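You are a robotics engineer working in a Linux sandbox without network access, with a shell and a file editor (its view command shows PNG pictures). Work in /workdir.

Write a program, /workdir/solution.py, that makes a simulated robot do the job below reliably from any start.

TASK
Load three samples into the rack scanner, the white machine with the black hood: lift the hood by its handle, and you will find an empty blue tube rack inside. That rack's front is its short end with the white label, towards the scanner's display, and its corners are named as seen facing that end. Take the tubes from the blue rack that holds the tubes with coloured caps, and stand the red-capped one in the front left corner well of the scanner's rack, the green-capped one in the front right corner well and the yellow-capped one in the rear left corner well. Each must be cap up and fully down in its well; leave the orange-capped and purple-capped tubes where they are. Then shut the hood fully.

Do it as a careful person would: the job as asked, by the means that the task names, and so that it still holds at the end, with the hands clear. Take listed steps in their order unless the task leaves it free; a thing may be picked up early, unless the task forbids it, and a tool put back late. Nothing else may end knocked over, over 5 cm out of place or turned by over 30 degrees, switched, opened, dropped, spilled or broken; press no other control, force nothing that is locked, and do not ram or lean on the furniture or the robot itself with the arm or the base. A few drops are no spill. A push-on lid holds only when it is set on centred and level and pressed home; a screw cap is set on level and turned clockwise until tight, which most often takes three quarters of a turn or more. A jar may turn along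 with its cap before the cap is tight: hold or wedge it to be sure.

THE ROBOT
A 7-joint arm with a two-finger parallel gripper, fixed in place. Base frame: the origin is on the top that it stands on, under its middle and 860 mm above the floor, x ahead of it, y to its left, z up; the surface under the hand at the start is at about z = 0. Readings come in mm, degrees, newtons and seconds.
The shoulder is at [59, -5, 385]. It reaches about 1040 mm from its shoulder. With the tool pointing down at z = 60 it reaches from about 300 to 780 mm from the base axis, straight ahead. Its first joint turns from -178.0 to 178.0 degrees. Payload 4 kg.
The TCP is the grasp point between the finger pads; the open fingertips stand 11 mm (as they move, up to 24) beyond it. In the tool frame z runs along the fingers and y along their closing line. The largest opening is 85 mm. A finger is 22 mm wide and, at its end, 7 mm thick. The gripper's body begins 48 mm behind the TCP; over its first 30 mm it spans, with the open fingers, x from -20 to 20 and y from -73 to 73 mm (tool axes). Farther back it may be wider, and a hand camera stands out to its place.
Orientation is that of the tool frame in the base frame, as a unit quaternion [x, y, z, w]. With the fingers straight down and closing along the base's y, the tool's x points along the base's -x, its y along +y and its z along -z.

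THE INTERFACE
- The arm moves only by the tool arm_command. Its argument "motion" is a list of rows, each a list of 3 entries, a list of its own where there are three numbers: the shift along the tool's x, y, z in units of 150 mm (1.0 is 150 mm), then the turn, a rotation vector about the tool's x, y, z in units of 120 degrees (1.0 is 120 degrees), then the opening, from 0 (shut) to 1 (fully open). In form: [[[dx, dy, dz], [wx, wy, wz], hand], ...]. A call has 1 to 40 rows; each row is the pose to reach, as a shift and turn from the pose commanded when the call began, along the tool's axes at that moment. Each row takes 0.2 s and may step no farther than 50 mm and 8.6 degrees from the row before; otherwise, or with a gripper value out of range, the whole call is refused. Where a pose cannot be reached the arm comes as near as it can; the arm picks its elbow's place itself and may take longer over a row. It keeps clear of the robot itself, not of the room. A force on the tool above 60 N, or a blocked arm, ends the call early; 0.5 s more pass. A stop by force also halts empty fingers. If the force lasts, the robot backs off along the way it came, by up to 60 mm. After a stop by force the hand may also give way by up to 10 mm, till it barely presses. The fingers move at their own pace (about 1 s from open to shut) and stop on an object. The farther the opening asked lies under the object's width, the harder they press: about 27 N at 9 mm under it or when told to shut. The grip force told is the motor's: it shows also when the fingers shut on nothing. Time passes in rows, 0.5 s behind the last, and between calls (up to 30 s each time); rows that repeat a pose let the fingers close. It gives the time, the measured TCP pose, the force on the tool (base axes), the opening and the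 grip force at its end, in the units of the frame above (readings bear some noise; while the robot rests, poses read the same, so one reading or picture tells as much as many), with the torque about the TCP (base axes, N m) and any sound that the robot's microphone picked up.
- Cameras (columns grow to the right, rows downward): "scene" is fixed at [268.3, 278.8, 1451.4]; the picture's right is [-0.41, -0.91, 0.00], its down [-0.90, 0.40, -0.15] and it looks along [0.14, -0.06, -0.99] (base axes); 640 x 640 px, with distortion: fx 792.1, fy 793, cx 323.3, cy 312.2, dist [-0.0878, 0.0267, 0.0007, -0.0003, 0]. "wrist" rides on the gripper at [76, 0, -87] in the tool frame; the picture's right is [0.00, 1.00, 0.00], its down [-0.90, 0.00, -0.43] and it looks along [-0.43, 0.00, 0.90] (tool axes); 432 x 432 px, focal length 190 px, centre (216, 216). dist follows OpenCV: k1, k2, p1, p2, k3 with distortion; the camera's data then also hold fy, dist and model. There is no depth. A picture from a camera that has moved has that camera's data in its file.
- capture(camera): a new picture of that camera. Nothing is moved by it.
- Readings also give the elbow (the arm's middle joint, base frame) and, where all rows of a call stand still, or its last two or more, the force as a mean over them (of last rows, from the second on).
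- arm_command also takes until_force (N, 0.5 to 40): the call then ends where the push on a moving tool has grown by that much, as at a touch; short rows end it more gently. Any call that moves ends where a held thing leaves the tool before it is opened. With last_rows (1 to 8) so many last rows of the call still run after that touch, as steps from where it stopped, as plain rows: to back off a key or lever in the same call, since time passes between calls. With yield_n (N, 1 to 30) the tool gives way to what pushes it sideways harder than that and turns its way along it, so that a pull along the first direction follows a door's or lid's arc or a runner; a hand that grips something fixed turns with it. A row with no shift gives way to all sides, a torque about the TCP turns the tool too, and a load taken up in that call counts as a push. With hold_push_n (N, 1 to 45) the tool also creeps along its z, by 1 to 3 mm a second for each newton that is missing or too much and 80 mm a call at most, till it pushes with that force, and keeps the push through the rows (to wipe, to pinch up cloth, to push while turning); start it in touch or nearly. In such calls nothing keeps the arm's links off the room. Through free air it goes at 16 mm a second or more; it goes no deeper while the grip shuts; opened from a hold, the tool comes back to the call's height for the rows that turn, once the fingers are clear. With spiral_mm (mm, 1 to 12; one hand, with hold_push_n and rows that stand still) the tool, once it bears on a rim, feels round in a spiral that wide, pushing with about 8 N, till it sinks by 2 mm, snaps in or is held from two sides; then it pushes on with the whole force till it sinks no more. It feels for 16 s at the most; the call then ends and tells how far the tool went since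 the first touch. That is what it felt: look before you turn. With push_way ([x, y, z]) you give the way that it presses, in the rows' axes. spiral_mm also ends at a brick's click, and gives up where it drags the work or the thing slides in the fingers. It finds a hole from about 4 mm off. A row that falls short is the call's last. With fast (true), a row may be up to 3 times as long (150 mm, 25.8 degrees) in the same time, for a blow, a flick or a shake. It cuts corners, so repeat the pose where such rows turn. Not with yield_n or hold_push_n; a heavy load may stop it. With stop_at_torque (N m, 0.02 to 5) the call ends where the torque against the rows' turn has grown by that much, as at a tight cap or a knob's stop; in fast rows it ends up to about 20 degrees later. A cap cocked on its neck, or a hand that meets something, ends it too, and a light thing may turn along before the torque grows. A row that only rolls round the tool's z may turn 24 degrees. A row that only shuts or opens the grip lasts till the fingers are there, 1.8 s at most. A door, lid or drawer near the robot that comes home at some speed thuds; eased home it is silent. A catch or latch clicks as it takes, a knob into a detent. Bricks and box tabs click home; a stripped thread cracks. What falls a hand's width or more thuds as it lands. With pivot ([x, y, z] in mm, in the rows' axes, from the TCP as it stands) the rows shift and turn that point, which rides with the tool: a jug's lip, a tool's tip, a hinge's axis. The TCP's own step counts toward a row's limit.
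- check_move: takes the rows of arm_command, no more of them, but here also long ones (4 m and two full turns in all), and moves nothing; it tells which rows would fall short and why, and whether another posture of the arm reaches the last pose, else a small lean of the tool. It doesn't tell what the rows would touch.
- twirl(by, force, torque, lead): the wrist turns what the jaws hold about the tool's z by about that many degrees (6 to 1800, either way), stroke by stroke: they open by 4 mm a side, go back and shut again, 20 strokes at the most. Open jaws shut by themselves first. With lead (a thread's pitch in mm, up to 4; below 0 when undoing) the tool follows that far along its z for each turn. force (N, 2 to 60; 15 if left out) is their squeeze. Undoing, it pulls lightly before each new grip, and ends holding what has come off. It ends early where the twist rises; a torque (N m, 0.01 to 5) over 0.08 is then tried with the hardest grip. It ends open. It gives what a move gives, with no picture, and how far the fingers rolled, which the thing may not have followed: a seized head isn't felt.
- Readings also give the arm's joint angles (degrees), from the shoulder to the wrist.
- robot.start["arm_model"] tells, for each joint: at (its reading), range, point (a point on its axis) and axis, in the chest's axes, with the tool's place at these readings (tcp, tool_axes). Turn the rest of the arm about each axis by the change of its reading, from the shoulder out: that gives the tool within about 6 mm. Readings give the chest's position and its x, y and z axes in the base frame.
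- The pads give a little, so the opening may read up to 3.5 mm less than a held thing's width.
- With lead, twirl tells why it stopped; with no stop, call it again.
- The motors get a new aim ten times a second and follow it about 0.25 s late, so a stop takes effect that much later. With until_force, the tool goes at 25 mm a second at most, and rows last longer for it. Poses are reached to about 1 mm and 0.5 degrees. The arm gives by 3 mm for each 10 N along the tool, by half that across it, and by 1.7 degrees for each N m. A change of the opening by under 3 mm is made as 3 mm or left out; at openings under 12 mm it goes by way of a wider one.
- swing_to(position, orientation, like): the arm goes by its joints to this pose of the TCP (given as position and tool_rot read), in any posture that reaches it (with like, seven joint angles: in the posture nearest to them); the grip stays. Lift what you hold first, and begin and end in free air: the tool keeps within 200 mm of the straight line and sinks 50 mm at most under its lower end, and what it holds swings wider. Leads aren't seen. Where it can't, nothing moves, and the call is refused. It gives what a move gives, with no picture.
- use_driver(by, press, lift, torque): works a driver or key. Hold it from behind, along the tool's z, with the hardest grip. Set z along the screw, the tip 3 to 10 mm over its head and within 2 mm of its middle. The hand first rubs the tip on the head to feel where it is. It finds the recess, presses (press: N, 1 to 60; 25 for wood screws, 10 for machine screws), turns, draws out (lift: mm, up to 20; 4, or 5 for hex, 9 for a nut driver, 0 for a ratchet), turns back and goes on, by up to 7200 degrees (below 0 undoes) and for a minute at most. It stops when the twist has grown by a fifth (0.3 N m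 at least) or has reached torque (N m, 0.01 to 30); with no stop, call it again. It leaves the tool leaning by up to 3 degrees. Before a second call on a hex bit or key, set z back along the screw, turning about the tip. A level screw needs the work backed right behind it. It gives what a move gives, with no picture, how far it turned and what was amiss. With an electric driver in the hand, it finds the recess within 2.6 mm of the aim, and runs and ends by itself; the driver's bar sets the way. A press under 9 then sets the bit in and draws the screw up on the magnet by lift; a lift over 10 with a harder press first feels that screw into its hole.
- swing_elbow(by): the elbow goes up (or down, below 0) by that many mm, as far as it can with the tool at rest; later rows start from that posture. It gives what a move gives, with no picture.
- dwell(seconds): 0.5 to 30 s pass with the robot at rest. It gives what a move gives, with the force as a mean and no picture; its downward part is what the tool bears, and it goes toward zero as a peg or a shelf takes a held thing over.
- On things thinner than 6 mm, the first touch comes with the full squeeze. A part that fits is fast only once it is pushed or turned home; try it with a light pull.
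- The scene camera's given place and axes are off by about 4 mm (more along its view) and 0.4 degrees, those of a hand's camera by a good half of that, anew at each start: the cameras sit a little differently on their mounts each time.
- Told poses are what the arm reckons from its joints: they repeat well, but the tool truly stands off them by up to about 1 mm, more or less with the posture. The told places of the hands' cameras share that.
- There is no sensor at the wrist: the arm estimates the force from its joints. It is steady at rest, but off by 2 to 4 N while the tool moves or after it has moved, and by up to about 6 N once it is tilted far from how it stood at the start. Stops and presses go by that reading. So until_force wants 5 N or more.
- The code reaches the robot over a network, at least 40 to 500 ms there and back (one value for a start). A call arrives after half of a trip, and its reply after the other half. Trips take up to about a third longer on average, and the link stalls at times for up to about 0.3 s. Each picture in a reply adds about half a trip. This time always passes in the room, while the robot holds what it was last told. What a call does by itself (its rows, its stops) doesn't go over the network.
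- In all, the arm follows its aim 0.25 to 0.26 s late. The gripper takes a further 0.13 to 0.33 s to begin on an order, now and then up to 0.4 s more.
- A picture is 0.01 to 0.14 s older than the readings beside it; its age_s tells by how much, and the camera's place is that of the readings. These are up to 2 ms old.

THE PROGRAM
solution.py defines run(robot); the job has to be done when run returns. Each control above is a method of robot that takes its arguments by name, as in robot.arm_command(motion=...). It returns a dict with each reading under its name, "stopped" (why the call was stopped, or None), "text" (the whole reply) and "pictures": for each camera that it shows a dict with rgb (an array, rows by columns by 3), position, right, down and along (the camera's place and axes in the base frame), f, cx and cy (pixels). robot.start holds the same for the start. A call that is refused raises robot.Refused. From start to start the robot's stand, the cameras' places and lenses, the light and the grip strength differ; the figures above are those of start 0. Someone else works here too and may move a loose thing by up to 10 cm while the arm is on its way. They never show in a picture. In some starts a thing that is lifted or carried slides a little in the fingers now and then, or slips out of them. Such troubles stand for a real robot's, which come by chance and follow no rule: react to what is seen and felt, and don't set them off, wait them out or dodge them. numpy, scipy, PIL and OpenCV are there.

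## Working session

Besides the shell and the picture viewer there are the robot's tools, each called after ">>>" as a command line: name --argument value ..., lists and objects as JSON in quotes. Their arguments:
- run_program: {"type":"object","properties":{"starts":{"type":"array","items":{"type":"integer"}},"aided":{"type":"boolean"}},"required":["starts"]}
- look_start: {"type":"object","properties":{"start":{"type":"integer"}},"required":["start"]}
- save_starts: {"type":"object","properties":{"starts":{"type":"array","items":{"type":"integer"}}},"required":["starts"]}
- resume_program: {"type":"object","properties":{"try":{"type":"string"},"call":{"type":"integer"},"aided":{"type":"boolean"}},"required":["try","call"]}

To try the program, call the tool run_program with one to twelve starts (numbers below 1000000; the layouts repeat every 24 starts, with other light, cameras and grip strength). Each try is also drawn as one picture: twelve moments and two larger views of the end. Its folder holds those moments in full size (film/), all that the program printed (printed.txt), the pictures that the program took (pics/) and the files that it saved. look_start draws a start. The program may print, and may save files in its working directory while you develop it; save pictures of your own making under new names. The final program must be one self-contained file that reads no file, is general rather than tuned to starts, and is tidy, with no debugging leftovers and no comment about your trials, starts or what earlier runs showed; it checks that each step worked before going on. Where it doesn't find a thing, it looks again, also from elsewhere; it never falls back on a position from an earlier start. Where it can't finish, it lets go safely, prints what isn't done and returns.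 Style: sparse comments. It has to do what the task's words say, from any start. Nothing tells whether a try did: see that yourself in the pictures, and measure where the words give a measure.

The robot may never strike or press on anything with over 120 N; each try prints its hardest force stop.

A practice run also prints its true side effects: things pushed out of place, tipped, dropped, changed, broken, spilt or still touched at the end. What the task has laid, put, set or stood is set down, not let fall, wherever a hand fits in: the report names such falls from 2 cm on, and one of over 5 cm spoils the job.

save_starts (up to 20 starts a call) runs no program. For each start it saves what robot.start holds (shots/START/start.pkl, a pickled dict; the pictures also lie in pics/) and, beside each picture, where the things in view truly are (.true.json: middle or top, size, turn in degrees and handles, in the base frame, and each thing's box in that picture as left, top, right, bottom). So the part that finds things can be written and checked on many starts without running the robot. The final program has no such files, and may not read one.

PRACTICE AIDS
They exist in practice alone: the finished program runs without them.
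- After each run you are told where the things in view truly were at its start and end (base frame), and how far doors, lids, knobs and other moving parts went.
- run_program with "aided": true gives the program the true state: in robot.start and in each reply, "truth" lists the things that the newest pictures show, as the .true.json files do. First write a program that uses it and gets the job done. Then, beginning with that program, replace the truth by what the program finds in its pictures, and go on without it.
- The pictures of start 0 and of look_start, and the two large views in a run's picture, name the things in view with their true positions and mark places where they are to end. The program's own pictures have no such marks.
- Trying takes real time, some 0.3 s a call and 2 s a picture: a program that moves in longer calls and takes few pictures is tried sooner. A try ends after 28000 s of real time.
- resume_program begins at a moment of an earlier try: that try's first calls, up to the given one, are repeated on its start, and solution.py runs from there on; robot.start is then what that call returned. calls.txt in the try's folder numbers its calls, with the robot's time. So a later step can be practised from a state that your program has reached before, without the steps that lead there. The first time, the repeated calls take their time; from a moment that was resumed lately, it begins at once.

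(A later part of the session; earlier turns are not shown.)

```bash
cd /workdir/dev; cat drops.py devtail.py build.sh lg.py zoom.py tv.py; for s in 0 1; do echo "=== $s"; grep -v '^    \.' ../runs/014_start$s/out.txt | cut -c1-200 | head -150; done
```

```text
def hooks(robot):
    rng = np.random.default_rng(int(abs(robot.start["position"][0]) * 10) + SEED)
    pending = {c: rng.choice(KINDS) for c in DROP}
    insert = Job.insert

    def dropping(self, colour, foot, lean):
        if colour not in pending:
            return insert(self, colour, foot, lean)
        kind, arm, R = pending.pop(colour), self.arm, leaning(self.way, LEAN)
        goal = raised(placed(self.nest, (-self.side * 120, 0, 0)), CRUISE), R
        if kind == "source":
            arm.rise(-rng.uniform(20, 80))
        elif kind == "carry":
            arc = arm.arc(arm.aim, goal)
            arm.swing(*arc[rng.integers(len(arc))])
        elif kind == "sponge":
            arm.go(placed(self.scanner, (-310, -90, 110)))
        else:
            self.travel(*goal)
            a = self.nest[:3] + (RACK_TOP + 13) * UP - R @ foot
            b = placed(self.nest, ORDER[colour]) + (RACK_TOP + 10) * UP - R @ foot
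            s = rng.uniform(0.2, 1)
            arm.go(goal[0] + s * (a - goal[0]) if kind == "edge" else a + s * (b - a))
        note("DROP", colour, kind, DEV.local(arm.position))
        arm.open(20)
        raise Slipped("dropped on purpose")
    Job.insert = dropping


# ---- dev only
import pickle, traceback, time
np.set_printoptions(precision=1, suppress=True, linewidth=250, legacy="1.25") if np.__version__ >= "2" else np.set_printoptions(precision=1, suppress=True, linewidth=250)


class DEV:
    S, truth, log, clock, out = None, [], [], 0, None

    @staticmethod
    def local(p):
        return np.round(p if DEV.S is None else within(DEV.S, p), 1)

    @staticmethod
    def pose(p):
        return DEV.local(p[:3]), round(float(wrapped(p[3] - (0 if DEV.S is None else DEV.S[3]))), 1)

    @staticmethod
    def tube(c):
        t = [t for t in DEV.truth if t["name"] == c + " capped tube"]
        return ("true", DEV.local(t[0]["centre"]), t[0]["yaw"], t[0]["tilt"]) if t else ""


def note(*a):
    print("%6.1f" % DEV.clock, *[round(float(x), 2) if isinstance(x, (float, np.floating)) else x for x in a], file=DEV.out, flush=True)


class Spy:
    def __init__(self, robot):
        self.robot, self.start, self.Refused, self.n = robot, robot.start, robot.Refused, 0

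    def __getattr__(self, name):
        def call(**kw):
            try:
                r = getattr(self.robot, name)(**kw)
            except self.Refused as e:
                note("REFUSED", name, e)
                raise
            self.n += 1
            DEV.clock = r.get("clock", DEV.clock)
            if name == "capture":
                DEV.truth = r.get("truth", [])
                DEV.log.append(("%d" % len(DEV.log), r))
                note("    .pic", len(DEV.log) - 1, kw["camera"])
            elif name == "check_move":
                if "every row" not in r["text"]:
                    note("    .check", r["text"][:200])
            else:
                note("    .%s" % name[:3], self.n, len(kw.get("motion", "")), DEV.local(r["position"]), "F", r["contact_force"], "g", r["finger_gap"], [round(v) for v in r["joint angles"]], (r["stopped"] or "")[:150].replace("the force on the tool changed by as much as was asked; the commanded pose now lies on the row's line, as far along as the tool got", "TOUCH"), r.get("heard", ""))
            return r
        return call


plain_run = run


def run(robot):
    DEV.out = open("out.txt", "w")
    hood = [t for t in robot.start.get("truth", []) if t["name"] == "scanner hood"]
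    if hood:
        DEV.S = np.array([*hood[0]["pivot"][:2], 0, bearing(hood[0]["axis"])])
    find = Job.find_scanner

    def found(self):
        find(self)
        DEV.job = self
        if DEV.S is None:
            DEV.S = self.scanner.copy()
    Job.find_scanner = found
    hooks(robot)
    try:
        plain_run(Spy(robot))
    except Exception:
        note(traceback.format_exc())
        raise
    finally:
        job = getattr(DEV, "job", None)
        state = job and dict(S=DEV.S, mount=job.arm.mount, scanner=job.scanner, nest=job.nest, source=job.source)
        pickle.dump(DEV.log, open("log.pkl", "wb"))
        pickle.dump(state, open("state.pkl", "wb"))


def hooks(robot):
    pass
#!/bin/bash
# build.sh final | dev [extra hook file]
cd /workdir/dev
if [ "$1" = final ]; then cat p[0-9]_*.py | grep -v '#D$' > ../solution.py
else cat p[0-9]_*.py devtail.py $2 > ../solution.py; fi
python -m py_compile ../solution.py && wc -l ../solution.py
import pickle,sys,glob,cv2,numpy as np
from mont import mont
def load(run):
    d=sorted(glob.glob(f'/workdir/runs/{run}*'))[-1]
    f=glob.glob(d+'/**/log.pkl',recursive=True)[0]
    return pickle.load(open(f,'rb'))
if __name__=='__main__':
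    L=load(sys.argv[1]); cols=int(sys.argv[2]); size=int(sys.argv[3]); sel=sys.argv[4:]
    ims=[];labs=[]
    for tag,r in L:
        if sel and tag not in sel: continue
        for c,p in r['pictures'].items():
            ims.append(p['rgb'][:,:,::-1]);labs.append(tag)
    cv2.imwrite('/workdir/dev/z.png',mont(ims,cols,(size,size),labs))
import sys
from lg import *
L=load(sys.argv[1]); cols=int(sys.argv[2]); size=int(sys.argv[3]); cx,cy,h=map(int,sys.argv[4].split(',')); sel=sys.argv[5:]
ims=[];labs=[]
for tag,r in L:
    if sel and not any(tag.startswith(s) for s in sel): continue
    for c,p in r['pictures'].items():
        if c!='wrist': continue
        im=p['rgb'][cy-h:cy+h,cx-h:cx+h,::-1]
        ims.append((255*(im/255.)**0.7).astype(np.uint8));labs.append(tag)
cv2.imwrite('/workdir/dev/z.png',mont(ims,cols,(size,size),labs))
import glob as _g
exec(''.join(open(f).read() for f in sorted(_g.glob('p[0-9]_*.py'))+['devtail.py']))
from lg import load,mont
import pickle,json,time
np.set_printoptions(precision=2,suppress=True,linewidth=200)
def truepose(things):
    h=[t for t in things if t['name']=='scanner hood'][0]
    return np.array([*h['pivot'][:2],0,np.degrees(np.arctan2(h['axis'][1],h['axis'][0]))])
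=== 0
   0.0     .pic 0 scene
   0.0 sighting Scanner False (array([3.3, 5.7, 4.4]), 0.0)
  14.7     .swi 2 0 [-33.3 178.  245.5] F [2.3, -0.3, 1.3] g 85.2 [41, 35, -1, 91, 1, 39, 0]  
  14.7     .pic 1 wrist
  20.7     .swi 4 0 [-32.8 178.6 245.4] F [2.1, -0.7, 0.8] g 85.2 [41, 35, 0, 91, 0, 39, -89]  
  20.7     .pic 2 wrist
  31.2     .swi 6 0 [-33.  177.6 245.3] F [1.4, -0.6, 0.8] g 85.2 [41, 35, 1, 91, -1, 39, 91]  
  31.2     .pic 3 wrist
  31.2 scanner (array([-0. ,  1.2,  0. ]), -0.0)
  40.2     .swi 8 0 [-28.8 208.7 187.6] F [1.0, -1.8, 0.2] g 85.2 [51, 39, 1, 99, 26, 24, -25]  
  41.2     .swi 9 0 [-28.8 208.6 187.6] F [1.0, -1.8, 0.3] g 85.2 [51, 39, 1, 99, 26, 24, -25]  
  42.8     .arm 10 4 [-14.8 202.3 149.1] F [0.7, -0.4, 2.8] g 20.4 [51, 45, 3, 98, 26, 20, -26]  
  45.2     .arm 11 8 [ -4.8 197.8 122.6] F [0.8, -0.9, 0.9] g 20.4 [50, 48, 3, 96, 27, 18, -26]  
  46.8     .arm 12 1 [ -4.9 195.7 123.1] F [2.7, -1.8, 1.9] g 8.1 [50, 48, 3, 96, 27, 18, -25]  
  54.9     .arm 13 36 [ -4.7 -58.5 280.9] F [2.4, -0.6, 1.8] g 8.1 [4, 44, -24, 72, 12, 49, 20]  
  56.3     .arm 14 1 [ -4.9 -58.5 279.9] F [1.8, -1.2, -0.5] g 20.1 [3, 45, -25, 71, 11, 49, 20]  
  58.1     .arm 15 5 [-28.3 -58.  346. ] F [0.7, -0.8, 0.9] g 20.1 [1, 38, -26, 70, 9, 56, 21]  
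  59.5     .arm 16 3 [-29.2 -58.3 345.6] F [0.9, -0.7, 1.7] g 20.1 [1, 38, -26, 70, 9, 56, 21]  
  61.9     .arm 17 8 [-27.8 125.9 339.8] F [1.1, -0.8, 0.5] g 20.1 [24, 32, -20, 80, 13, 56, -9]  
  63.9     .arm 18 6 [-27.8 125.7 204.8] F [1.4, 0.0, 0.2] g 20.1 [26, 41, -15, 91, 17, 36, -13]  
  63.9     .pic 4 wrist
  70.7     .swi 20 0 [-27.8 125.7 205.2] F [0.7, -0.4, 1.2] g 20.1 [36, 40, 0, 91, 0, 34, 91]  
  70.7     .pic 5 wrist
  81.2     .swi 22 0 [-27.8 125.8 205.1] F [1.3, -0.4, 0.2] g 20.1 [37, 40, 2, 91, -2, 34, -87]  
  81.2     .pic 6 wrist
  85.4     .swi 24 0 [-99.6 171.4 190. ] F [1.8, -1.5, 0.5] g 20.1 [43, 34, 0, 107, 14, 26, -35]  
  85.4     .pic 7 wrist
  87.7     .arm 26 5 [-54.1 116.6 152.1] F [1.6, -0.6, 1.3] g 20.1 [35, 43, -2, 98, 14, 26, -28]  
  87.7     .pic 8 wrist
  87.7 sees nest (array([-0.1, 90.8, 74.1]), 0.1) (array([-0.1, 90.8, 74. ]), 0.1)
  87.7 nest (array([ 0.9, 90.4, 74. ]), 0.0) mount [-0.2 -0.6 -0.1  0.2  0.   0. ]
  87.7 sighting Rack False None
  87.7     .pic 9 scene
  87.7 sighting Rack False (array([-424. ,  -85. ,    1.4]), 0.2)
  87.7     .pic 10 scene
  87.7 wall -191.49
  87.7 chose [-353.   -40.5  110. ] roll -103.35 cost 60 77.65 crowd 0 20
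 101.6     .arm 30 4 [-54.2 117.5 220. ] F [0.9, -1.5, 0.9] g 20.1 [34, 36, -4, 95, 12, 35, -26]  
 107.8     .swi 31 0 [-352.8  -40.5  219.9] F [0.4, 0.6, 0.7] g 20.1 [11, 27, 0, 114, 19, 48, -128]  
 109.4     .arm 32 4 [-352.7  -40.2  165.2] F [-0.2, -0.1, 1.8] g 20.1 [12, 33, 0, 117, 22, 38, -132]  
 110.5     .swi 33 0 [-352.7  -40.4  165.2] F [-0.6, -0.6, 1.6] g 20.1 [13, 33, 2, 117, 20, 38, -131]  
 112.1     .arm 34 4 [-353.2  -40.4  110.1] F [0.7, -1.2, 1.8] g 20.1 [15, 41, 5, 118, 22, 29, -133]  
 112.1     .pic 11 wrist
 112.1 source True (array([-428.9,  -90.3,   -0.4]), -0.0)
 112.1 {'purple': array([-31.5,   4.5]), 'green': array([-31.5,  49.5]), 'yellow': array([-4.5, 49.5]), 'red': array([31.5, 49.5]), 'orange': array([31.5,  4.5])}
 112.1 chose [-393.   -39.2   53. ] roll -110.75 cost 0 50.83 crowd 1.43 16
 114.8     .arm 36 4 [-392.7  -38.7  109.8] F [0.9, -0.3, 1.4] g 15.9 [12, 40, 7, 122, 18, 27, -137]  
 116.2     .arm 37 3 [-392.9  -39.    88.9] F [0.6, -1.0, 1.5] g 15.9 [12, 43, 8, 122, 18, 24, -138]  
 116.2     .pic 12 wrist
 116.2 cap check red red [-0.4  0.1 -1. ]
 119.7     .arm 39 11 [-393.4  -38.9   52.8] F [0.4, -0.2, 1.1] g 15.9 [13, 49, 9, 122, 19, 19, -140]  
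 121.3     .arm 40 1 [-393.4  -38.8   52.9] F [0.4, -0.1, 1.1] g 8.4 [13, 49, 9, 122, 19, 19, -140]  
 124.0     .arm 41 9 [-393.3  -38.9  165.1] F [0.3, 0.6, 0.9] g 8.4 [10, 32, 5, 120, 17, 37, -135]  
 130.8     .swi 42 0 [-119.1   90.2  164.6] F [1.6, -0.7, 0.0] g 8.4 [32, 36, 0, 109, 10, 20, -22]  
 132.4     .arm 43 4 [-83.4  91.1 164.7] F [0.8, -1.4, 0.3] g 8.4 [33, 39, -1, 102, 10, 24, -22]  
 132.4 DROP red edge [-83.4  91.1 164.7]
 133.9     .arm 44 1 [-83.4  91.1 164.8] F [0.8, -1.4, 0.4] g 20.4 [33, 39, -1, 102, 10, 24, -22]  thud
 133.9 TROUBLE dropped on purpose [-83.4  91.1 164.8]
 134.9     .arm 45 1 [-83.4  91.1 164.8] F [0.7, -1.4, 0.4] g 20.4 [33, 39, -1, 102, 10, 24, -22]  
 136.5     .arm 46 4 [-84.1  90.9 184.7] F [1.6, -0.4, -0.3] g 20.4 [32, 37, -1, 102, 9, 27, -21]  
 136.5 chose [-157.8  160.8  148.7] roll -36.41 cost 60 68.25 crowd 0 20
 138.4     .arm 47 5 [-158.3  160.7  165.1] F [1.1, -1.0, 0.1] g 20.4 [55, 34, 15, 117, 6, 19, -48]  
 140.6     .swi 48 0 [-158.   161.   164.6] F [0.7, -0.6, 0.2] g 20.4 [45, 34, 0, 116, 28, 21, -68]  
 142.0     .arm 49 3 [-158.2  160.9  148.1] F [0.7, -0.1, 0.0] g 20.4 [46, 36, 2, 117, 29, 18, -69]  
 142.0     .pic 13 wrist
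 144.1     .arm 51 4 [-195.3  120.5  148.8] F [0.0, 0.6, 0.0] g 20.4 [41, 33, 4, 123, 31, 13, -66]  
 144.1     .pic 14 wrist
 146.5     .arm 53 5 [-193.   194.   148.7] F [2.2, -1.8, -0.1] g 20.4 [54, 33, 6, 123, 30, 15, -77]  
 146.5     .pic 15 wrist
 148.8     .arm 55 5 [-120.3  200.6  148.4] F [0.6, -1.0, 0.6] g 20.4 [50, 39, 0, 109, 27, 24, -72]  
 148.8     .pic 16 wrist
 148.8   candidate [-78.  127.8   4.5] 26.56 8.84 [ 0.7 -0.7  0. ] False
 148.8 stray None ('true', array([-79.9, 105.4,   4. ]), 42.0, 89)
 148.8 chose [-158.8  -50.   133.1] roll 92.14 cost 120 270.2 crowd 4.12 20
 160.0     .swi 57 0 [-158.9  -50.4  164.5] F [2.8, 1.5, 0.0] g 20.4 [5, 46, 0, 87, -18, 52, 113]  
 161.0     .swi 58 0 [-158.9  -50.4  164.8] F [2.8, 1.5, 0.0] g 20.4 [5, 46, 0, 87, -18, 52, 113]  
 162.4     .arm 59 3 [-159.   -49.8  133.3] F [2.4, -0.3, 0.2] g 20.4 [6, 49, 0, 88, -20, 48, 116]  
 162.4     .pic 17 wrist
 164.6     .arm 61 4 [-207.3  -23.8  133.2] F [2.2, -0.4, 0.9] g 20.4 [3, 44, -2, 100, -21, 41, 119]  
 164.6     .pic 18 wrist
 164.6   candidate [-77.2 129.8   3. ] 30.66 21.25 [ 0.7 -0.7  0. ] False
 164.6 chose [-144.1   68.9  110. ] roll 51.74 cost 60 68.19 crowd 0 20
 168.2     .swi 63 0 [-144.2   68.5  165. ] F [1.9, -1.1, -0.1] g 20.4 [18, 38, -1, 106, -25, 31, 81]  
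 169.2     .swi 64 0 [-144.2   68.5  164.9] F [2.0, -1.1, 0.2] g 20.4 [18, 38, -1, 106, -25, 31, 82]  
 170.8     .arm 65 4 [-144.    69.1  110.1] F [2.2, 0.1, 0.5] g 20.4 [16, 44, -4, 108, -26, 23, 84]  
 170.8     .pic 19 wrist
 172.9     .arm 67 4 [-184.4   42.1  110.2] F [2.5, -0.5, 0.8] g 20.4 [8, 43, -7, 112, -25, 21, 90]  
 172.9     .pic 20 wrist
 175.3     .arm 69 5 [-175.6  114.4  109.9] F [3.2, -0.3, 1.4] g 20.4 [17, 42, -8, 117, -28, 15, 83]  
 175.3     .pic 21 wrist
 177.6     .arm 71 5 [-104.    96.2  110.4] F [1.6, -0.2, -0.3] g 20.4 [22, 46, -3, 102, -25, 25, 78]  
 177.6     .pic 22 wrist
 177.6   candidate [-79.5 127.5   7.5] 34.66 25.75 [ 0.7 -0.7  0. ] False
 177.6 stray (array([-79.5, 127.5,   4. ]), array([ 0.7, -0.7,  0. ])) ('true', array([-79.9, 105.4,   4. ]), 42.0, 89)
 177.6     .pic 23 scene
 177.6 chose [-85.9 108.5  25.3] roll 11.37 cost 630.98 863.39 crowd 6.86 56
 183.0     .swi 74 0 [-86.1 108.1 109.5] F [2.2, -1.1, 0.0] g 20.4 [31, 46, 0, 102, -8, 21, 21]  
 184.4     .arm 75 3 [-86.3 108.7 104.5] F [2.5, -0.8, 0.6] g 56.4 [31, 46, 0, 102, -8, 20, 21]  
 186.4     .arm 76 21 [-86.1 108.6  92.3] F [0.6, -1.3, 1.5] g 56.4 [31, 48, 0, 102, -8, 19, 21] stopped in row 6: TOUCH 
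 186.4 touch down 71.04
 186.4 TROUBLE the hand met something on its way down [-86.1 108.6  92.3]
 188.4     .arm 77 6 [-86.1 108.5 164.5] F [1.4, 0.1, -0.3] g 56.4 [32, 40, 1, 100, -7, 28, 20]  
 188.4 chose [-181.    61.5  148.7] roll 36.41 cost 60 67.81 crowd 0 56
 190.5     .arm 78 6 [-180.7   61.8  164.9] F [1.8, 0.4, 0.4] g 56.4 [6, 35, -16, 115, -4, 20, 46]  
 192.7     .swi 79 0 [-181.    61.5  165.2] F [1.7, 0.3, 0.6] g 56.4 [17, 34, -1, 116, -27, 22, 68]  
 194.1     .arm 80 3 [-181.4   61.4  149.1] F [2.3, 0.8, 1.4] g 56.4 [16, 36, -3, 116, -28, 19, 70]  
 194.1     .pic 24 wrist
 196.2     .arm 82 4 [-165.2    8.2  148.1] F [1.1, 0.1, 0.5] g 56.4 [11, 39, -2, 108, -25, 25, 72]  
 196.2     .pic 25 wrist
 198.5     .arm 84 5 [-227.3   47.5  148.6] F [2.5, -0.5, 0.4] g 56.4 [7, 34, -8, 122, -27, 16, 75]  
 198.5     .pic 26 wrist
 200.9     .arm 86 5 [-196.7  114.4  149.1] F [2.1, -0.7, 0.1] g 56.4 [20, 34, -5, 123, -29, 13, 65]  
 200.9     .pic 27 wrist
 200.9   candidate [-78.7 128.    5. ] 28.12 20.83 [ 0.7 -0.7  0. ] False
 200.9 chose [-145.9   67.3  110. ] roll 51.76 cost 60 64.34 crowd 0 56
 203.3     .arm 88 5 [-145.1   67.   164.6] F [1.3, 0.8, 0.1] g 56.4 [16, 38, -4, 106, -21, 30, 78]  
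 204.5     .swi 89 0 [-145.2   67.2  165. ] F [2.1, 0.1, 0.1] g 56.4 [17, 38, -3, 106, -23, 30, 80]  
 206.2     .arm 90 4 [-145.5   67.2  110. ] F [1.5, -1.2, 0.0] g 56.4 [15, 44, -6, 108, -24, 22, 83]  
 206.2     .pic 28 wrist
 208.3     .arm 92 4 [-185.8   40.3  109.9] F [1.0, 0.1, 0.2] g 56.4 [8, 43, -7, 112, -25, 21, 90]  
 208.3     .pic 29 wrist
 210.7     .arm 94 5 [-176.9  112.9  110.2] F [1.0, 0.6, 0.3] g 56.4 [16, 42, -8, 117, -28, 15, 83]  
 210.7     .pic 30 wrist
 213.0     .arm 96 5 [-105.8   94.6  110.1] F [1.1, -0.7, 1.5] g 56.4 [22, 46, -3, 102, -25, 25, 78]  
 213.0     .pic 31 wrist
 213.0   candidate [-78.9 127.4   7. ] 37.34 23.73 [ 0.7 -0.7  0. ] False
 213.0 stray (array([-78.9, 127.4,   3.5]), array([ 0.7, -0.7,  0. ])) ('true', array([-79.9, 105.4,   4. ]), 42.0, 89)
 213.0     .pic 32 scene
 213.0 chose [-78.9 108.4  27.1] roll -78.76 cost 681.07 inf crowd 61.95 22
 213.0 TROUBLE the hand has no clear way there [-105.8   94.6  110.1]
 216.1     .arm 99 5 [-105.9   94.1  165.3] F [2.4, -0.4, -0.1] g 56.4 [24, 40, 1, 101, -24, 33, 76]  
 216.1 chose [-170.    37.2  148.7] roll 53.72 cost 60 61.23 crowd 0 56
 218.1     .arm 100 5 [-170.    37.3  165.3] F [2.0, 0.6, 0.3] g 56.4 [12, 37, -2, 108, -25, 30, 84]  
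 219.2     .swi 101 0 [-170.    37.5  165. ] F [1.9, 0.6, 0.4] g 56.4 [12, 37, -2, 108, -25, 30, 84]  
 220.6     .arm 102 3 [-169.9   38.   148.5] F [2.3, 0.1, 1.1] g 56.4 [12, 39, -3, 109, -25, 28, 85]  
 220.6     .pic 33 wrist
 222.7     .arm 104 4 [-211.2   12.   148.3] F [1.7, 0.3, 0.4] g 56.4 [4, 37, -5, 113, -25, 26, 91]  
 222.7     .pic 34 wrist
 225.0     .arm 106 5 [-199.2   84.4  148.9] F [3.0, 0.0, 0.4] g 56.4 [13, 35, -6, 118, -26, 21, 83]  
 225.0     .pic 35 wrist
 227.3     .arm 108 5 [-129.    62.6  148.7] F [2.3, -1.3, 0.6] g 56.4 [19, 41, -1, 104, -25, 29, 79]  
 227.3     .pic 36 wrist
 227.3   candidate [-79.1 127.2   8. ] 18.28 20.89 [ 0.7 -0.7  0. ] False
 227.3 chose [-146.3   66.6  110. ] roll 51.76 cost 60 60.57 crowd 0 56
 229.4     .arm 110 3 [-146.2   67.   164.8] F [1.8, -1.2, 0.5] g 56.4 [18, 38, -2, 107, -24, 30, 80]  
 230.4     .swi 111 0 [-146.2   67.   164.7] F [1.8, -1.2, 0.5] g 56.4 [18, 38, -2, 107, -24, 30, 80]  
 232.0     .arm 112 4 [-146.8   66.5  110.1] F [2.2, -0.1, 0.4] g 56.4 [15, 44, -5, 108, -25, 22, 84]  
 232.0     .pic 37 wrist
 234.2     .arm 114 4 [-186.3   40.1  109.8] F [1.9, -0.4, -0.6] g 56.4 [8, 43, -8, 112, -24, 20, 88]  
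 234.2     .pic 38 wrist
=== 1
   0.0     .pic 0 scene
   0.0 sighting Scanner False (array([ 0.5,  2.7, -1.4]), 0.1)
  14.3     .swi 2 0 [-35.6 174.1 245.2] F [-1.6, 2.0, 1.4] g 85.0 [-3, 44, 0, 72, 0, 48, 1]  
  14.3     .pic 1 wrist
  20.4     .swi 4 0 [-36.  174.4 244.9] F [-1.6, 1.5, 1.0] g 85.0 [-3, 44, 1, 72, -1, 49, -88]  
  20.4     .pic 2 wrist
  31.0     .swi 6 0 [-35.6 174.6 245.5] F [-1.0, 0.2, 1.3] g 85.0 [-4, 44, -2, 72, 2, 48, 90]  
  31.0     .pic 3 wrist
  31.0 scanner (array([-0.3, -1.5,  0. ]), 0.1)
  39.5     .swi 8 0 [-29.  206.3 187.2] F [-0.2, 1.2, 1.6] g 85.0 [5, 48, 1, 81, 19, 34, -17]  
  40.5     .swi 9 0 [-29.  206.1 187.4] F [-0.2, 1.1, 1.6] g 85.0 [5, 48, 1, 81, 19, 34, -17]  
  42.2     .arm 10 4 [-15.4 198.8 148.3] F [-1.3, 1.7, 3.0] g 20.3 [5, 52, 1, 78, 19, 31, -17]  
  44.9     .arm 11 9 [ -4.9 195.3 122.8] F [0.1, 3.9, 2.3] g 20.3 [4, 56, 2, 76, 19, 30, -17]  
  47.0     .arm 12 1 [ -5.1 194.9 122.6] F [1.1, 1.7, 2.4] g 8.2 [4, 56, 1, 76, 19, 30, -16]  
  55.0     .arm 13 36 [ -5.4 -61.1 280.2] F [-0.2, 2.1, -0.7] g 8.2 [-32, 54, -19, 50, 9, 59, 19]  
  56.5     .arm 14 1 [ -5.3 -61.4 280.4] F [-0.2, 2.5, 1.7] g 19.9 [-32, 54, -19, 50, 9, 59, 20]  
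  58.3     .arm 15 5 [-29.  -61.3 345.5] F [-0.9, 2.2, 2.2] g 19.9 [-34, 48, -20, 50, 8, 65, 20]  
  59.8     .arm 16 3 [-29.  -61.3 345.7] F [-0.9, 2.2, 2.1] g 19.9 [-34, 48, -20, 50, 8, 65, 20]  
  62.3     .arm 17 8 [-29.  122.4 340. ] F [-0.1, 1.0, 2.0] g 19.9 [-14, 42, -13, 59, 10, 65, -5]  
  64.3     .arm 18 6 [-28.6 121.8 204.9] F [-0.3, 1.1, 1.8] g 19.9 [-13, 50, -11, 71, 12, 46, -7]  
  64.3     .pic 4 wrist
  70.8     .swi 20 0 [-28.6 121.9 205.2] F [-1.6, 0.2, 1.6] g 19.9 [-9, 49, -2, 72, 3, 44, 89]  
  70.8     .pic 5 wrist
  81.3     .swi 22 0 [-28.9 122.1 204.6] F [-0.5, 0.6, 1.5] g 19.9 [-6, 49, 2, 72, -2, 45, -88]  
  81.3     .pic 6 wrist
  85.8     .swi 24 0 [-100.8  168.1  190. ] F [-0.8, -0.1, 2.4] g 19.9 [-1, 42, 0, 90, 10, 35, -32]  
  85.8     .pic 7 wrist
  88.2     .arm 26 5 [-54.8 113.7 151.5] F [-0.3, 0.7, 1.4] g 19.9 [-7, 50, -1, 80, 10, 36, -26]  
  88.2     .pic 8 wrist
  88.2 sees nest (array([ 0.3, 88.8, 77. ]), 0.3) (array([ 0.5, 88.8, 74.1]), 0.3)
  88.2 nest (array([ 0. , 89.2, 74.1]), -0.1) mount [-0.4  0.3  3.3  0.2  0.   0.4]
  88.2 sighting Rack False (array([-427.1,  -87.7,   -5.5]), 0.1)
  88.2     .pic 9 scene
  88.2 wall -230.32
  88.2 chose [-381.5  -17.3  110. ] roll -87.27 cost 60 74.11 crowd 0 20
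  96.2     .arm 29 4 [-54.9 113.5 220.5] F [-0.4, 1.2, 1.4] g 19.9 [-8, 45, -2, 76, 9, 44, -24]  
 101.9     .swi 30 0 [-381.3  -17.   220. ] F [-0.7, -0.3, 1.5] g 19.9 [-25, 26, 0, 114, 22, 44, -115]  
 103.5     .arm 31 4 [-381.5  -17.4  165. ] F [-0.3, -0.5, 1.2] g 19.9 [-24, 33, 2, 117, 25, 34, -120]  
 104.6     .swi 32 0 [-381.5  -17.4  165.1] F [-0.2, -0.6, 1.2] g 19.9 [-24, 33, 2, 117, 25, 34, -120]  
 106.3     .arm 33 4 [-381.4  -17.6  110.1] F [-1.6, 0.6, 0.9] g 19.9 [-22, 41, 4, 118, 30, 26, -125]  
 106.3     .pic 10 wrist
 106.3 source True (array([-429.9,  -90.4,    0.4]), -0.2)
 106.3 {'purple': array([-31.5,   4.5]), 'green': array([-31.5,  49.5]), 'yellow': array([-4.5, 49.5]), 'red': array([31.5, 49.5]), 'orange': array([31.5,  4.5])}
 106.3 chose [-395.2  -37.4   53.8] roll -90.7 cost 0 44.41 crowd 1.43 16
 108.9     .arm 35 3 [-395.   -37.5  110.6] F [0.1, 0.1, 1.4] g 16.0 [-25, 41, 5, 118, 27, 27, -126]  
 110.4     .arm 36 3 [-395.7  -37.    89.7] F [-1.1, 0.7, 1.2] g 16.0 [-24, 44, 6, 118, 27, 24, -127]  
 110.4     .pic 11 wrist
 110.4 cap check red red [ 0.1 -0.1 -1. ]
 113.7     .arm 38 10 [-394.9  -37.4   53.5] F [-0.4, 0.0, 0.8] g 16.0 [-22, 50, 8, 117, 27, 19, -128]  
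 115.4     .arm 39 1 [-394.9  -37.4   53.7] F [-0.3, 0.0, 0.9] g 8.2 [-22, 50, 8, 117, 27, 19, -128]  
 117.9     .arm 40 8 [-395.   -36.8  164.8] F [-0.5, -0.3, 1.1] g 8.2 [-27, 34, 2, 116, 24, 36, -121]  
 124.1     .swi 41 0 [-120.    89.9  164.4] F [-0.2, 0.4, 0.8] g 8.2 [-10, 43, 0, 93, 7, 29, -21]  
 126.1     .arm 42 6 [ 15.6 123.5 161.5] F [0.2, 0.0, 1.0] g 8.2 [-4, 58, 1, 60, 6, 48, -23]  
 126.1 DROP red nest [ 15.6 123.5 161.5]
 127.6     .arm 43 1 [ 15.5 123.4 161.7] F [0.2, 0.0, 1.0] g 19.5 [-4, 58, 1, 60, 6, 48, -23]  
 127.6 TROUBLE dropped on purpose [ 15.5 123.4 161.7]
 128.6     .arm 44 1 [ 15.5 123.4 161.7] F [0.2, 0.0, 1.0] g 19.5 [-4, 58, 1, 60, 6, 48, -23]  
 130.3     .arm 45 4 [ 15.9 123.3 181.3] F [-1.0, 1.1, 1.8] g 19.5 [-4, 57, 1, 59, 5, 50, -23]  
 130.3 chose [-79.3 160.9 247.8] roll -17.47 cost 60 60.16 crowd 0 20
 132.6     .arm 46 6 [-79.4 161.  247.4] F [-0.9, 1.1, 0.8] g 19.5 [-2, 40, 1, 82, 6, 45, -23]  
 133.7     .swi 47 0 [-79.4 161.  247.2] F [-0.9, 1.1, 0.8] g 19.5 [-2, 40, 1, 82, 6, 45, -23]  
 135.1     .arm 48 3 [-79.4 161.  247.3] F [-1.0, 1.1, 0.8] g 19.5 [-2, 40, 1, 82, 6, 45, -23]  
 135.1     .pic 12 wrist
 137.4     .arm 50 4 [-99.1 109.6 248.2] F [-0.5, 1.1, 1.1] g 19.5 [-8, 38, 0, 85, 6, 43, -17]  
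 137.4     .pic 13 wrist
 139.8     .arm 52 5 [-124.3  178.6  248.1] F [0.4, -0.4, 0.3] g 19.5 [1, 34, 2, 92, 7, 40, -26]  
 139.8     .pic 14 wrist
 142.2     .arm 54 5 [-59.  212.6 247.9] F [-1.9, 2.3, 0.8] g 19.5 [4, 42, 2, 77, 6, 48, -28]  
 142.2     .pic 15 wrist
 142.2   candidate [ 21.7 119.9 117. ] 47.74 0.0 [1. 0. 0.] True
 142.2 chose [-53.7 150.1 173.4] roll -16.88 cost 60 61.07 crowd 0 20
 144.8     .arm 56 5 [-54.1 150.3 173.3] F [-0.7, 0.7, 1.1] g 19.5 [-2, 48, 1, 80, 6, 38, -23]  
 145.8     .swi 57 0 [-54.2 150.2 173.2] F [-0.8, 0.6, 1.1] g 19.5 [-2, 48, 1, 80, 6, 38, -23]  
 147.3     .arm 58 3 [-54.2 150.2 173.2] F [-0.8, 0.6, 1.0] g 19.5 [-2, 48, 1, 80, 6, 38, -23]  
 147.3     .pic 16 wrist
 149.5     .arm 60 4 [-74.   99.4 173.6] F [-1.7, 1.0, 1.9] g 19.5 [-9, 47, 0, 83, 6, 36, -17]  
 149.5     .pic 17 wrist
 152.0     .arm 62 5 [-98.8 167.8 173.4] F [-0.9, 0.4, 0.6] g 19.5 [0, 44, 3, 90, 6, 32, -25]  
 152.0     .pic 18 wrist
 154.4     .arm 64 5 [-33.6 201.4 173.3] F [-1.2, 1.2, 1.7] g 19.5 [4, 50, 3, 74, 5, 41, -27]  
 154.4     .pic 19 wrist
 154.4   candidate [ 20.9 121.4 116. ] 44.09 0.0 [1. 0. 0.] True
 154.4 stray (array([ 20.9, 121.4, 116. ]), array([-0., -0., -1.])) ('true', array([ 22., 121.,  95.]), -45.0, 0)
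 154.4 chose [ 16.7 123.5 126.4] roll -20.13 cost 0 75.93 crowd 2.52 16
 157.1     .arm 66 5 [ 16.1 122.6 164.8] F [-0.8, 1.9, 2.0] g 15.6 [-4, 58, 2, 59, 5, 49, -25]  
 158.5     .arm 67 3 [ 16.5 123.1 162.5] F [-2.3, -0.3, 1.5] g 15.6 [-4, 58, 2, 59, 5, 49, -25]  
 158.5     .pic 20 wrist
 158.5 cap check red red [ 1.  -0.2 -1. ]
 162.1     .arm 69 11 [ 16.8 123.8 126.5] F [-0.9, -0.3, 0.0] g 15.6 [-4, 61, 2, 60, 5, 45, -25]  
 163.6     .arm 70 1 [ 16.9 123.8 126.8] F [-0.9, -0.3, 0.2] g 8.6 [-4, 61, 2, 60, 5, 45, -25]  
 165.6     .arm 71 6 [ 16.9 123.7 164.8] F [-1.4, 1.0, 2.8] g 8.6 [-4, 58, 2, 59, 5, 49, -25]  
 168.3     .arm 72 9 [-120.    89.2  164.8] F [-0.2, 1.6, 0.7] g 8.6 [-9, 43, 1, 93, 6, 30, -20]  
 168.3     .pic 21 wrist
 168.3 sees nest (array([-0.4, 89.1, 73.8]), 0.2) (array([-0.4, 89. , 74. ]), 0.2)
 170.3     .arm 74 8 [-55.   90.3 164.2] F [-1.5, 0.7, 1.2] g 0.0 [-8, 50, 1, 78, 5, 38, -20] stopped in row 4: the held thing left the tool; the commanded pose is now the measured one thud
 170.3 TROUBLE it slipped out of the fingers [-55.   90.3 164.2]
 171.8     .arm 75 1 [-54.5  90.4 164.3] F [-0.6, 0.3, 1.4] g 19.9 [-8, 50, 1, 78, 5, 38, -20]  
 173.4     .arm 76 4 [-55.   90.2 184.5] F [-0.6, 1.1, 1.9] g 19.9 [-8, 48, 1, 77, 5, 41, -20]  
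 173.4 chose [-147.2  133.7  220.7] roll -17.76 cost 60 60.61 crowd 0 20
 175.7     .arm 77 6 [-147.5  133.9  220.6] F [-0.6, 0.1, 0.9] g 19.9 [-3, 35, 3, 98, 6, 34, -24]  
 176.8     .swi 78 0 [-147.4  133.8  220.6] F [-0.3, 0.8, 1.6] g 19.9 [-5, 35, 1, 97, 8, 34, -26]  
 178.2     .arm 79 3 [-147.4  133.8  220.6] F [-0.3, 0.7, 1.6] g 19.9 [-5, 35, 1, 97, 8, 34, -26]  
 178.2     .pic 22 wrist
 180.5     .arm 81 4 [-170.3   83.9  220.6] F [-1.6, 0.6, 0.9] g 19.9 [-12, 33, -1, 100, 7, 32, -19]  
 180.5     .pic 23 wrist
 182.9     .arm 83 5 [-191.   154.5  221.3] F [-1.7, -0.1, 0.4] g 19.9 [-1, 30, 3, 106, 9, 30, -29]  
 182.9     .pic 24 wrist
 185.3     .arm 85 5 [-123.8  183.8  220.4] F [-0.9, 0.6, 2.0] g 19.9 [3, 37, 3, 93, 8, 37, -31]  
 185.3     .pic 25 wrist
 185.3   candidate [-146.7  135.8    5. ] 5.11 0.0 [1. 0. 0.] False
 185.3 stray None ('true', array([-147.,  158.,    4.]), -180.0, 89)
 185.3 chose [-46.5 -11.3 220.7] roll 113.33 cost 60 inf crowd 52.55 20
 185.3 chose [-252.7   94.1  148.7] roll -54.18 cost 60 66.22 crowd 0 20
 188.5     .arm 87 8 [-252.8   94.2  164.7] F [-0.3, 1.2, 1.4] g 19.9 [9, 36, 22, 113, 1, 25, -62]  
 190.7     .swi 88 0 [-253.3   93.9  164.6] F [-1.3, 0.4, 2.0] g 19.9 [-5, 35, 2, 113, 27, 28, -86]  
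 192.2     .arm 89 3 [-252.6   94.2  148.8] F [-0.5, 0.6, 0.6] g 19.9 [-4, 37, 3, 113, 27, 25, -87]  
 192.2     .pic 26 wrist
 194.4     .arm 91 4 [-304.    74.   148.2] F [0.1, 0.5, -0.1] g 19.9 [-5, 34, 7, 122, 30, 18, -86]  
 194.4     .pic 27 wrist
 196.8     .arm 93 5 [-271.1  139.1  148. ] F [-1.1, 0.0, 1.2] g 19.9 [5, 36, 6, 117, 26, 24, -92]  
 196.8     .pic 28 wrist
 199.3     .arm 95 5 [-202.1  114.6  148.5] F [-0.1, 0.6, 0.3] g 19.9 [-2, 41, 2, 103, 25, 32, -86]  
 199.3     .pic 29 wrist
 199.3   candidate [-146.   136.9    5. ] 18.21 0.26 [-0.1  1.   0. ] False
 199.3 stray None ('true', array([-147.,  158.,    4.]), -180.0, 89)
 199.3 chose [-78.3 324.8 148.7] roll -51.63 cost 60 61.25 crowd 0 20
 202.8     .arm 97 9 [-78.5 324.8 164.7] F [-1.1, 1.3, 1.5] g 19.9 [12, 51, -9, 77, 27, 48, -75]  
 204.4     .swi 98 0 [-78.  325.  164.7] F [-0.7, 1.4, 1.1] g 19.9 [17, 50, 1, 76, 16, 46, -68]  
 205.9     .arm 99 3 [-78.3 325.  148.7] F [-1.4, 0.9, 1.2] g 19.9 [17, 52, 1, 77, 17, 44, -68]  
 205.9     .pic 30 wrist
 208.1     .arm 101 4 [-114.2  283.4  148.7] F [0.1, 1.5, 2.5] g 19.9 [15, 47, 2, 88, 18, 37, -67]  
 208.1     .pic 31 wrist
 210.6     .arm 103 5 [-114.7  356.4  148.3] F [-1.3, 0.5, 2.5] g 19.9 [23, 49, 3, 83, 16, 42, -73]  
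 210.6     .pic 32 wrist
 213.0     .arm 105 5 [-43.1 366.2 148.7] F [-0.4, -0.1, 0.1] g 19.9 [20, 57, 2, 64, 14, 52, -68]  
 213.0     .pic 33 wrist
 213.0   candidate [-146.8  136.7    8.5] 19.37 6.27 [0. 1. 0.] False
 213.0 stray None ('true', array([-147.,  158.,    4.]), -180.0, 89)
 213.0 chose [-59.6 172.1 247.7] roll -51.55 cost 60 60.6 crowd 0 20
 216.5     .arm 107 9 [-59.5 171.7 247.6] F [0.8, 0.2, 0.8] g 19.9 [4, 45, 3, 70, 12, 57, -62]  
 217.7     .swi 108 0 [-59.5 171.8 247.7] F [1.2, 0.1, 2.8] g 19.9 [2, 46, -1, 70, 16, 58, -65]  
 219.2     .arm 109 3 [-59.4 171.7 247.6] F [1.2, 0.0, 2.9] g 19.9 [2, 46, -1, 70, 16, 58, -65]  
 219.2     .pic 34 wrist
 221.4     .arm 111 4 [-104.1  139.7  247.7] F [-1.6, 0.5, 2.3] g 19.9 [-1, 40, -1, 81, 16, 51, -63]  
 221.4     .pic 35 wrist
 223.8     .arm 113 5 [-88.2 211.5 247.7] F [-2.1, 1.4, 2.0] g 19.9 [7, 42, 0, 76, 16, 55, -69]  
 223.8     .pic 36 wrist
 226.2     .arm 115 5 [-15.5 203.6 247.1] F [-3.0, 1.2, 0.6] g 19.9 [5, 52, 0, 56, 14, 65, -65]  
 226.2     .pic 37 wrist
 226.2   candidate [-148.2  135.7    4. ] 4.59 0.0 [1. 0. 0.] False
```

```bash
cd /workdir/dev; cat > ev.sh <<'E'
#!/bin/bash
# ev.sh RUN : events only
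grep -v '^ *[0-9.]* *\.\(arm\|swi\|pic\|dwe\)' ../runs/$1/out.txt | grep -v 'sighting\|sees nest\|source True\|purple\| scanner \|wall\|cap check' | sed 's/array//g; s/  */ /g' | cut -c1-170
E
chmod +x ev.sh; for s in 0 1; do echo "=== $s"; ./ev.sh 014_start$s | awk '$1>227' | grep -v 'chose.*cost \(60\|120\) ' | head -70; done
```

```text
=== 0
 227.3 candidate [-79.1 127.2 8. ] 18.28 20.89 [ 0.7 -0.7 0. ] False
 238.8 candidate [-78.9 127.5 6. ] 33.38 21.71 [ 0.7 -0.7 0. ] False
 238.8 stray (([-78.9, 127.5, 2.5]), ([ 0.7, -0.7, 0. ])) ('true', ([-79.9, 105.4, 4. ]), 42.0, 89)
 238.8 chose [-78.9 108.5 26.1] roll -78.78 cost 680.48 inf crowd 63.77 22
 238.8 TROUBLE the hand has no clear way there [-106.6 94. 110. ]
 253.2 candidate [-79.2 127. 8. ] 24.0 20.84 [ 0.7 -0.7 0. ] False
 264.6 candidate [-78.9 127.5 6. ] 35.65 23.48 [ 0.7 -0.7 0. ] False
 264.6 stray (([-78.9, 127.5, 2.5]), ([ 0.7, -0.7, 0. ])) ('true', ([-79.9, 105.4, 4. ]), 42.0, 89)
 264.6 chose [-78.9 108.5 26.1] roll -78.78 cost 721.28 inf crowd 63.77 22
 264.6 TROUBLE the hand has no clear way there [-106.1 93.3 110.4]
 279.0 candidate [-78.7 127.6 7.5] 24.49 20.83 [ 0.7 -0.7 0. ] False
 290.6 candidate [-79.7 127.5 8. ] 38.61 24.24 [ 0.7 -0.7 0. ] False
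 290.6 stray (([-79.7, 127.5, 4.5]), ([ 0.7, -0.7, 0. ])) ('true', ([-79.9, 105.4, 4. ]), 42.0, 89)
 290.6 chose [-86.1 108.5 25.8] roll -168.62 cost 647.74 911.24 crowd 6.68 56
 304.5 touch down 70.54
 304.5 TROUBLE the hand met something on its way down [-86.3 108.6 92.3]
 331.9 candidate [-79.1 127.8 5.5] 29.51 10.38 [ 0.7 -0.7 0. ] False
 343.7 candidate [-78.2 127.5 3.5] 18.14 0.7 [ 0.8 -0.6 0. ] False
 343.7 stray None 
 356.6 candidate [-79.7 127.4 6.5] 27.24 23.66 [ 0.7 -0.7 0. ] False
 369.4 candidate [-79. 127.6 4. ] 18.98 0.18 [ 0.7 -0.6 0.3] False
 369.4 stray None 
 381.6 candidate [-79.9 127.5 6.5] 23.15 1.6 [ 0.7 -0.7 0. ] False
 381.6 stray None 
 394.4 candidate [-80.4 127.1 7.5] 8.18 3.91 [ 0.7 -0.7 0. ] False
 394.4 stray None 
 408.3 stray None 
 418.9 stray None ('true', ([-79.9, 105.4, 4. ]), 42.0, 89)
 425.7 chose [-455.9 -41.8 53.1] roll -130.68 cost 0 77.86 crowd 1.43 16
 443.2 DROP green carry [-249.6 -3.8 156.4]
 444.6 TROUBLE dropped on purpose [-249.8 -4. 156.2]
 459.0 candidate [-295. -19.2 6.5] 34.35 36.04 [0.3 1. 0. ] False
 459.0 candidate [-279.7 -49.3 28.5] 15.91 0.0 [1. 0. 0.] True
 459.0 candidate [-334.6 -48.9 29.5] 15.72 0.0 [1. 0. 0.] True
 459.0 candidate [-326.5 -53.7 6.5] 12.19 0.0 [1. 0. 0.] False
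 459.0 candidate [-338.6 -91.5 30.5] 11.65 0.0 [1. 0. 0.] True
 459.0 candidate [-278.7 -10.6 5.5] 10.33 7.84 [0.1 0.8 0.6] False
 459.0 candidate [-339. -102. 31.] 9.87 0.0 [1. 0. 0.] True
 459.0 candidate [-279.3 -74.8 30. ] 9.41 0.0 [1. 0. 0.] True
 459.0 candidate [-282. -102.5 30. ] 8.67 0.0 [1. 0. 0.] True
 459.0 candidate [-298.3 -61.1 -4. ] 11.3 0.0 [1. 0. 0.] False
 459.0 candidate [-337.2 -81.5 31. ] 9.12 0.0 [1. 0. 0.] True
 459.0 candidate [-314.8 -24.5 79. ] 10.98 0.0 [1. 0. 0.] True
 459.0 candidate [-300.8 -46.2 30. ] 10.47 0.0 [1. 0. 0.] True
 459.0 candidate [-268.5 -13.9 109. ] 8.54 0.0 [1. 0. 0.] True
 459.0 candidate [-271.3 -23. 88. ] 9.18 0.0 [1. 0. 0.] True
 459.0 candidate [-317.9 -57.9 -2. ] 10.29 0.0 [1. 0. 0.] False
 471.3 candidate [-294.9 -19.7 5. ] 39.39 30.0 [0.3 1. 0. ] False
 471.3 candidate [-334.8 -48.4 30.5] 15.01 0.0 [1. 0. 0.] True
 471.3 candidate [-324.4 -43.4 29. ] 12.24 0.0 [1. 0. 0.] True
 471.3 candidate [-338.5 -91.2 31.5] 12.81 0.0 [1. 0. 0.] True
 471.3 candidate [-279.1 -48.4 29. ] 13.72 0.0 [1. 0. 0.] True
 471.3 candidate [-338.1 -84.3 31. ] 10.87 0.0 [1. 0. 0.] True
 471.3 candidate [-295.3 -46.5 29. ] 10.6 0.0 [1. 0. 0.] True
 471.3 candidate [-278.5 -10.4 6. ] 11.8 1.91 [ 0.3 0.8 -0.6] False
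 471.3 candidate [-336.4 -62.6 30. ] 8.72 0.0 [1. 0. 0.] True
 471.3 candidate [-311.3 -44.5 29.5] 9.68 0.0 [1. 0. 0.] True
 471.3 candidate [-339.4 -102. 31.5] 9.35 0.0 [1. 0. 0.] True
 471.3 candidate [-278.3 -73.5 31.5] 10.64 0.0 [1. 0. 0.] True
 471.3 candidate [-279.2 -78.2 27.5] 8.71 0.0 [1. 0. 0.] True
 471.3 candidate [-301.8 -45.9 28. ] 10.07 0.0 [1. 0. 0.] True
 471.3 stray (([-294.9, -19.7, 1.5]), ([0.3, 1. , 0. ])) ('true', ([-275.8, -9.9, 4. ]), 166.0, 89)
 471.3 chose [-277.3 -9.5 26.9] roll -116.21 cost 776.97 782.79 crowd 0 22
 484.4 touch down 3.12
 524.0 candidate [-138. 294.5 8.5] 28.11 20.14 [-0.5 -0.8 0. ] False
 524.0 candidate [-185.6 309.3 144.5] 4.95 0.25 [ 0.1 -1. 0. ] False
 524.0 candidate [-155.4 291.5 6.5] 6.05 0.59 [-0.4 -0.7 0.6] False
 524.0 candidate [-330.5 306.1 43.5] 4.21 0.09 [ 0.1 1. -0.3] False
 524.0 candidate [-220.7 375.5 54. ] 5.58 0.08 [-0.4 -0.9 -0.3] False
 524.0 candidate [-200.6 402.4 88. ] 5.04 0.04 [-0.9 -0.3 -0.3] False
=== 1
 241.4 stray None 
 254.6 stray None ('true', ([-147., 158., 4.]), -180.0, 89)
 261.3 chose [-456.9 -38.9 53.9] roll -110.74 cost 0 50.86 crowd 1.43 16
 282.7 DROP green edge [-79.1 89.7 163.8]
 284.1 TROUBLE dropped on purpose [-79.1 89.7 163.9]
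 298.6 candidate [-122.9 56.8 4. ] 20.16 0.05 [0.6 0.8 0. ] False
 298.6 candidate [-281.5 -47.3 32.5] 14.61 0.0 [1. 0. 0.] True
 298.6 candidate [-306.6 -123.8 -3. ] 7.25 0.0 [1. 0. 0.] False
 298.6 candidate [-279.9 -72.1 34.5] 9.54 0.0 [1. 0. 0.] True
 298.6 candidate [-102.8 84.8 6. ] 7.39 0.0 [1. 0. 0.] False
 298.6 candidate [-279.6 -64.1 34. ] 8.45 0.0 [1. 0. 0.] True
 298.6 candidate [-300.9 -48.5 28.5] 9.06 0.0 [1. 0. 0.] True
 298.6 candidate [-147.6 145.5 7. ] 9.17 0.0 [1. 0. 0.] False
 313.7 candidate [-121.2 57.8 5.5] 30.61 2.28 [0.6 0.8 0. ] False
 313.7 candidate [-335.6 -47.9 31.5] 17.73 0.0 [1. 0. 0.] True
 313.7 candidate [-339.7 -91.2 32. ] 13.92 0.0 [1. 0. 0.] True
 313.7 candidate [-339.3 -85.1 31. ] 12.61 0.0 [1. 0. 0.] True
 313.7 candidate [-340.7 -103.1 31.5] 11.06 0.0 [1. 0. 0.] True
 313.7 candidate [-336.7 -69.8 32.5] 10.8 0.0 [1. 0. 0.] True
 313.7 candidate [-328.1 -132.8 32. ] 10.13 0.0 [1. 0. 0.] True
 313.7 candidate [-391.6 -67.1 27. ] 6.99 36.85 [-0.4 -0.9 0.3] False
 313.7 candidate [-94.7 86.9 -3. ] 7.92 1.0 [-0.7 -0.3 0.6] False
 313.7 candidate [-341.9 -129.7 32. ] 9.78 0.0 [1. 0. 0.] True
 313.7 candidate [-280.3 -47.7 31. ] 13.07 0.0 [1. 0. 0.] True
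 313.7 candidate [-325. -43.3 30.5] 12.6 0.0 [1. 0. 0.] True
 313.7 candidate [-295.2 -46.1 30. ] 10.05 0.0 [1. 0. 0.] True
 313.7 candidate [-301.3 -45.8 30.5] 9.76 0.0 [1. 0. 0.] True
 313.7 stray (([-335.6, -47.9, 31.5]), ([-0., -0., -1.])) ('true', ([-110., 74., 4.]), 54.0, 89)
 313.7 chose [-333.6 -43.7 41.9] roll -80.6 cost 0 2.15 crowd 0 16
 318.2 TROUBLE its cap was no longer there [-333.8 -43.6 77.6]
 334.2 candidate [-122.8 57.1 7. ] 31.13 2.86 [0.6 0.8 0. ] False
 334.2 candidate [153.4 96.1 -2. ] 18.12 0.0 [1. 0. 0.] False
 334.2 candidate [160.3 49.9 -1. ] 11.1 0.0 [1. 0. 0.] False
 334.2 candidate [-201.9 103.6 63.5] 18.03 0.0 [1. 0. 0.] False
 334.2 candidate [-211.2 119. 60. ] 15.93 0.0 [1. 0. 0.] False
 334.2 candidate [-308.2 -73.2 -3. ] 12.29 0.0 [1. 0. 0.] False
 334.2 candidate [-216.5 116.1 62.5] 13.42 0.0 [1. 0. 0.] False
 334.2 candidate [150.2 133.9 26. ] 8.75 0.0 [1. 0. 0.] False
 334.2 candidate [114.4 106.2 56.5] 9.78 0.0 [1. 0. 0.] False
 334.2 candidate [ 90.9 155.1 85. ] 7.79 0.0 [1. 0. 0.] False
 334.2 candidate [-304. -69.4 1. ] 11.59 0.0 [1. 0. 0.] False
 334.2 candidate [124.2 143.6 35. ] 8.23 0.0 [1. 0. 0.] False
 334.2 candidate [-219. 109.9 62.5] 13.44 0.0 [1. 0. 0.] False
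 334.2 candidate [159.9 160.4 -1. ] 5.22 0.0 [1. 0. 0.] False
 334.2 candidate [-147.6 146.3 7. ] 9.15 0.0 [1. 0. 0.] False
 334.2 candidate [143.9 97.7 31.5] 7.57 0.0 [1. 0. 0.] False
 334.2 candidate [-190.7 114. 90. ] 15.96 0.0 [1. 0. 0.] False
 334.2 stray None ('true', ([-110., 74., 4.]), 54.0, 89)
 352.1 candidate [-123.7 56.9 6. ] 24.16 0.53 [0.6 0.8 0. ] False
 352.1 candidate [-203.9 102.6 60. ] 14.96 0.0 [1. 0. 0.] False
 352.1 candidate [-102.8 84.5 5. ] 7.83 0.0 [1. 0. 0.] False
 352.1 candidate [-136.4 90.4 144.5] 6.45 0.0 [1. 0. 0.] False
 352.1 candidate [-114.8 68.3 6.5] 6.77 0.16 [ 0.5 0.6 -0.6] False
 352.1 candidate [-235.4 224.1 46. ] 4.69 0.04 [ 0.5 0.8 -0.3] False
 352.1 candidate [-222.8 120.6 4.5] 12.25 0.0 [1. 0. 0.] False
 352.1 candidate [-222.1 122.6 43.5] 9.36 0.0 [1. 0. 0.] False
 352.1 candidate [-161.5 127.6 36. ] 4.98 0.0 [1. 0. 0.] False
 352.1 candidate [-227.5 122.1 -3.5] 13.54 0.0 [1. 0. 0.] False
 352.1 stray None ('true', ([-110., 74., 4.]), 54.0, 89)
 364.9 candidate [-124.2 56.4 7.5] 32.85 2.84 [0.6 0.8 0. ] False
 364.9 candidate [-209.1 99.6 60.5] 15.9 0.01 [0.8 0.3 0.6] False
 364.9 candidate [-282.3 -49.5 31.5] 13.48 0.0 [1. 0. 0.] True
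 364.9 candidate [-211.4 118.2 61. ] 13.63 0.0 [-0.9 0.4 0.3] False
 364.9 candidate [-217.2 116.1 61. ] 13.56 0.01 [-0.9 0.4 0. ] False
 364.9 candidate [-288.3 -138. 25. ] 5.19 0.0 [1. 0. 0.] True
 364.9 candidate [-302.3 -47.8 29. ] 9.67 0.0 [1. 0. 0.] True
 364.9 candidate [-298.7 71.5 101. ] 7.32 0.09 [ 0.1 1. -0.3] False
 364.9 candidate [-321.4 67.1 110.5] 7.11 0.16 [ 0.5 -0.8 0. ] False
 364.9 candidate [-274.5 109.8 108.5] 6.39 0.07 [-1. 0.1 -0.3] False
 364.9 candidate [-310. 69.5 103. ] 6.74 0.1 [-0.8 0.1 -0.6] False
```

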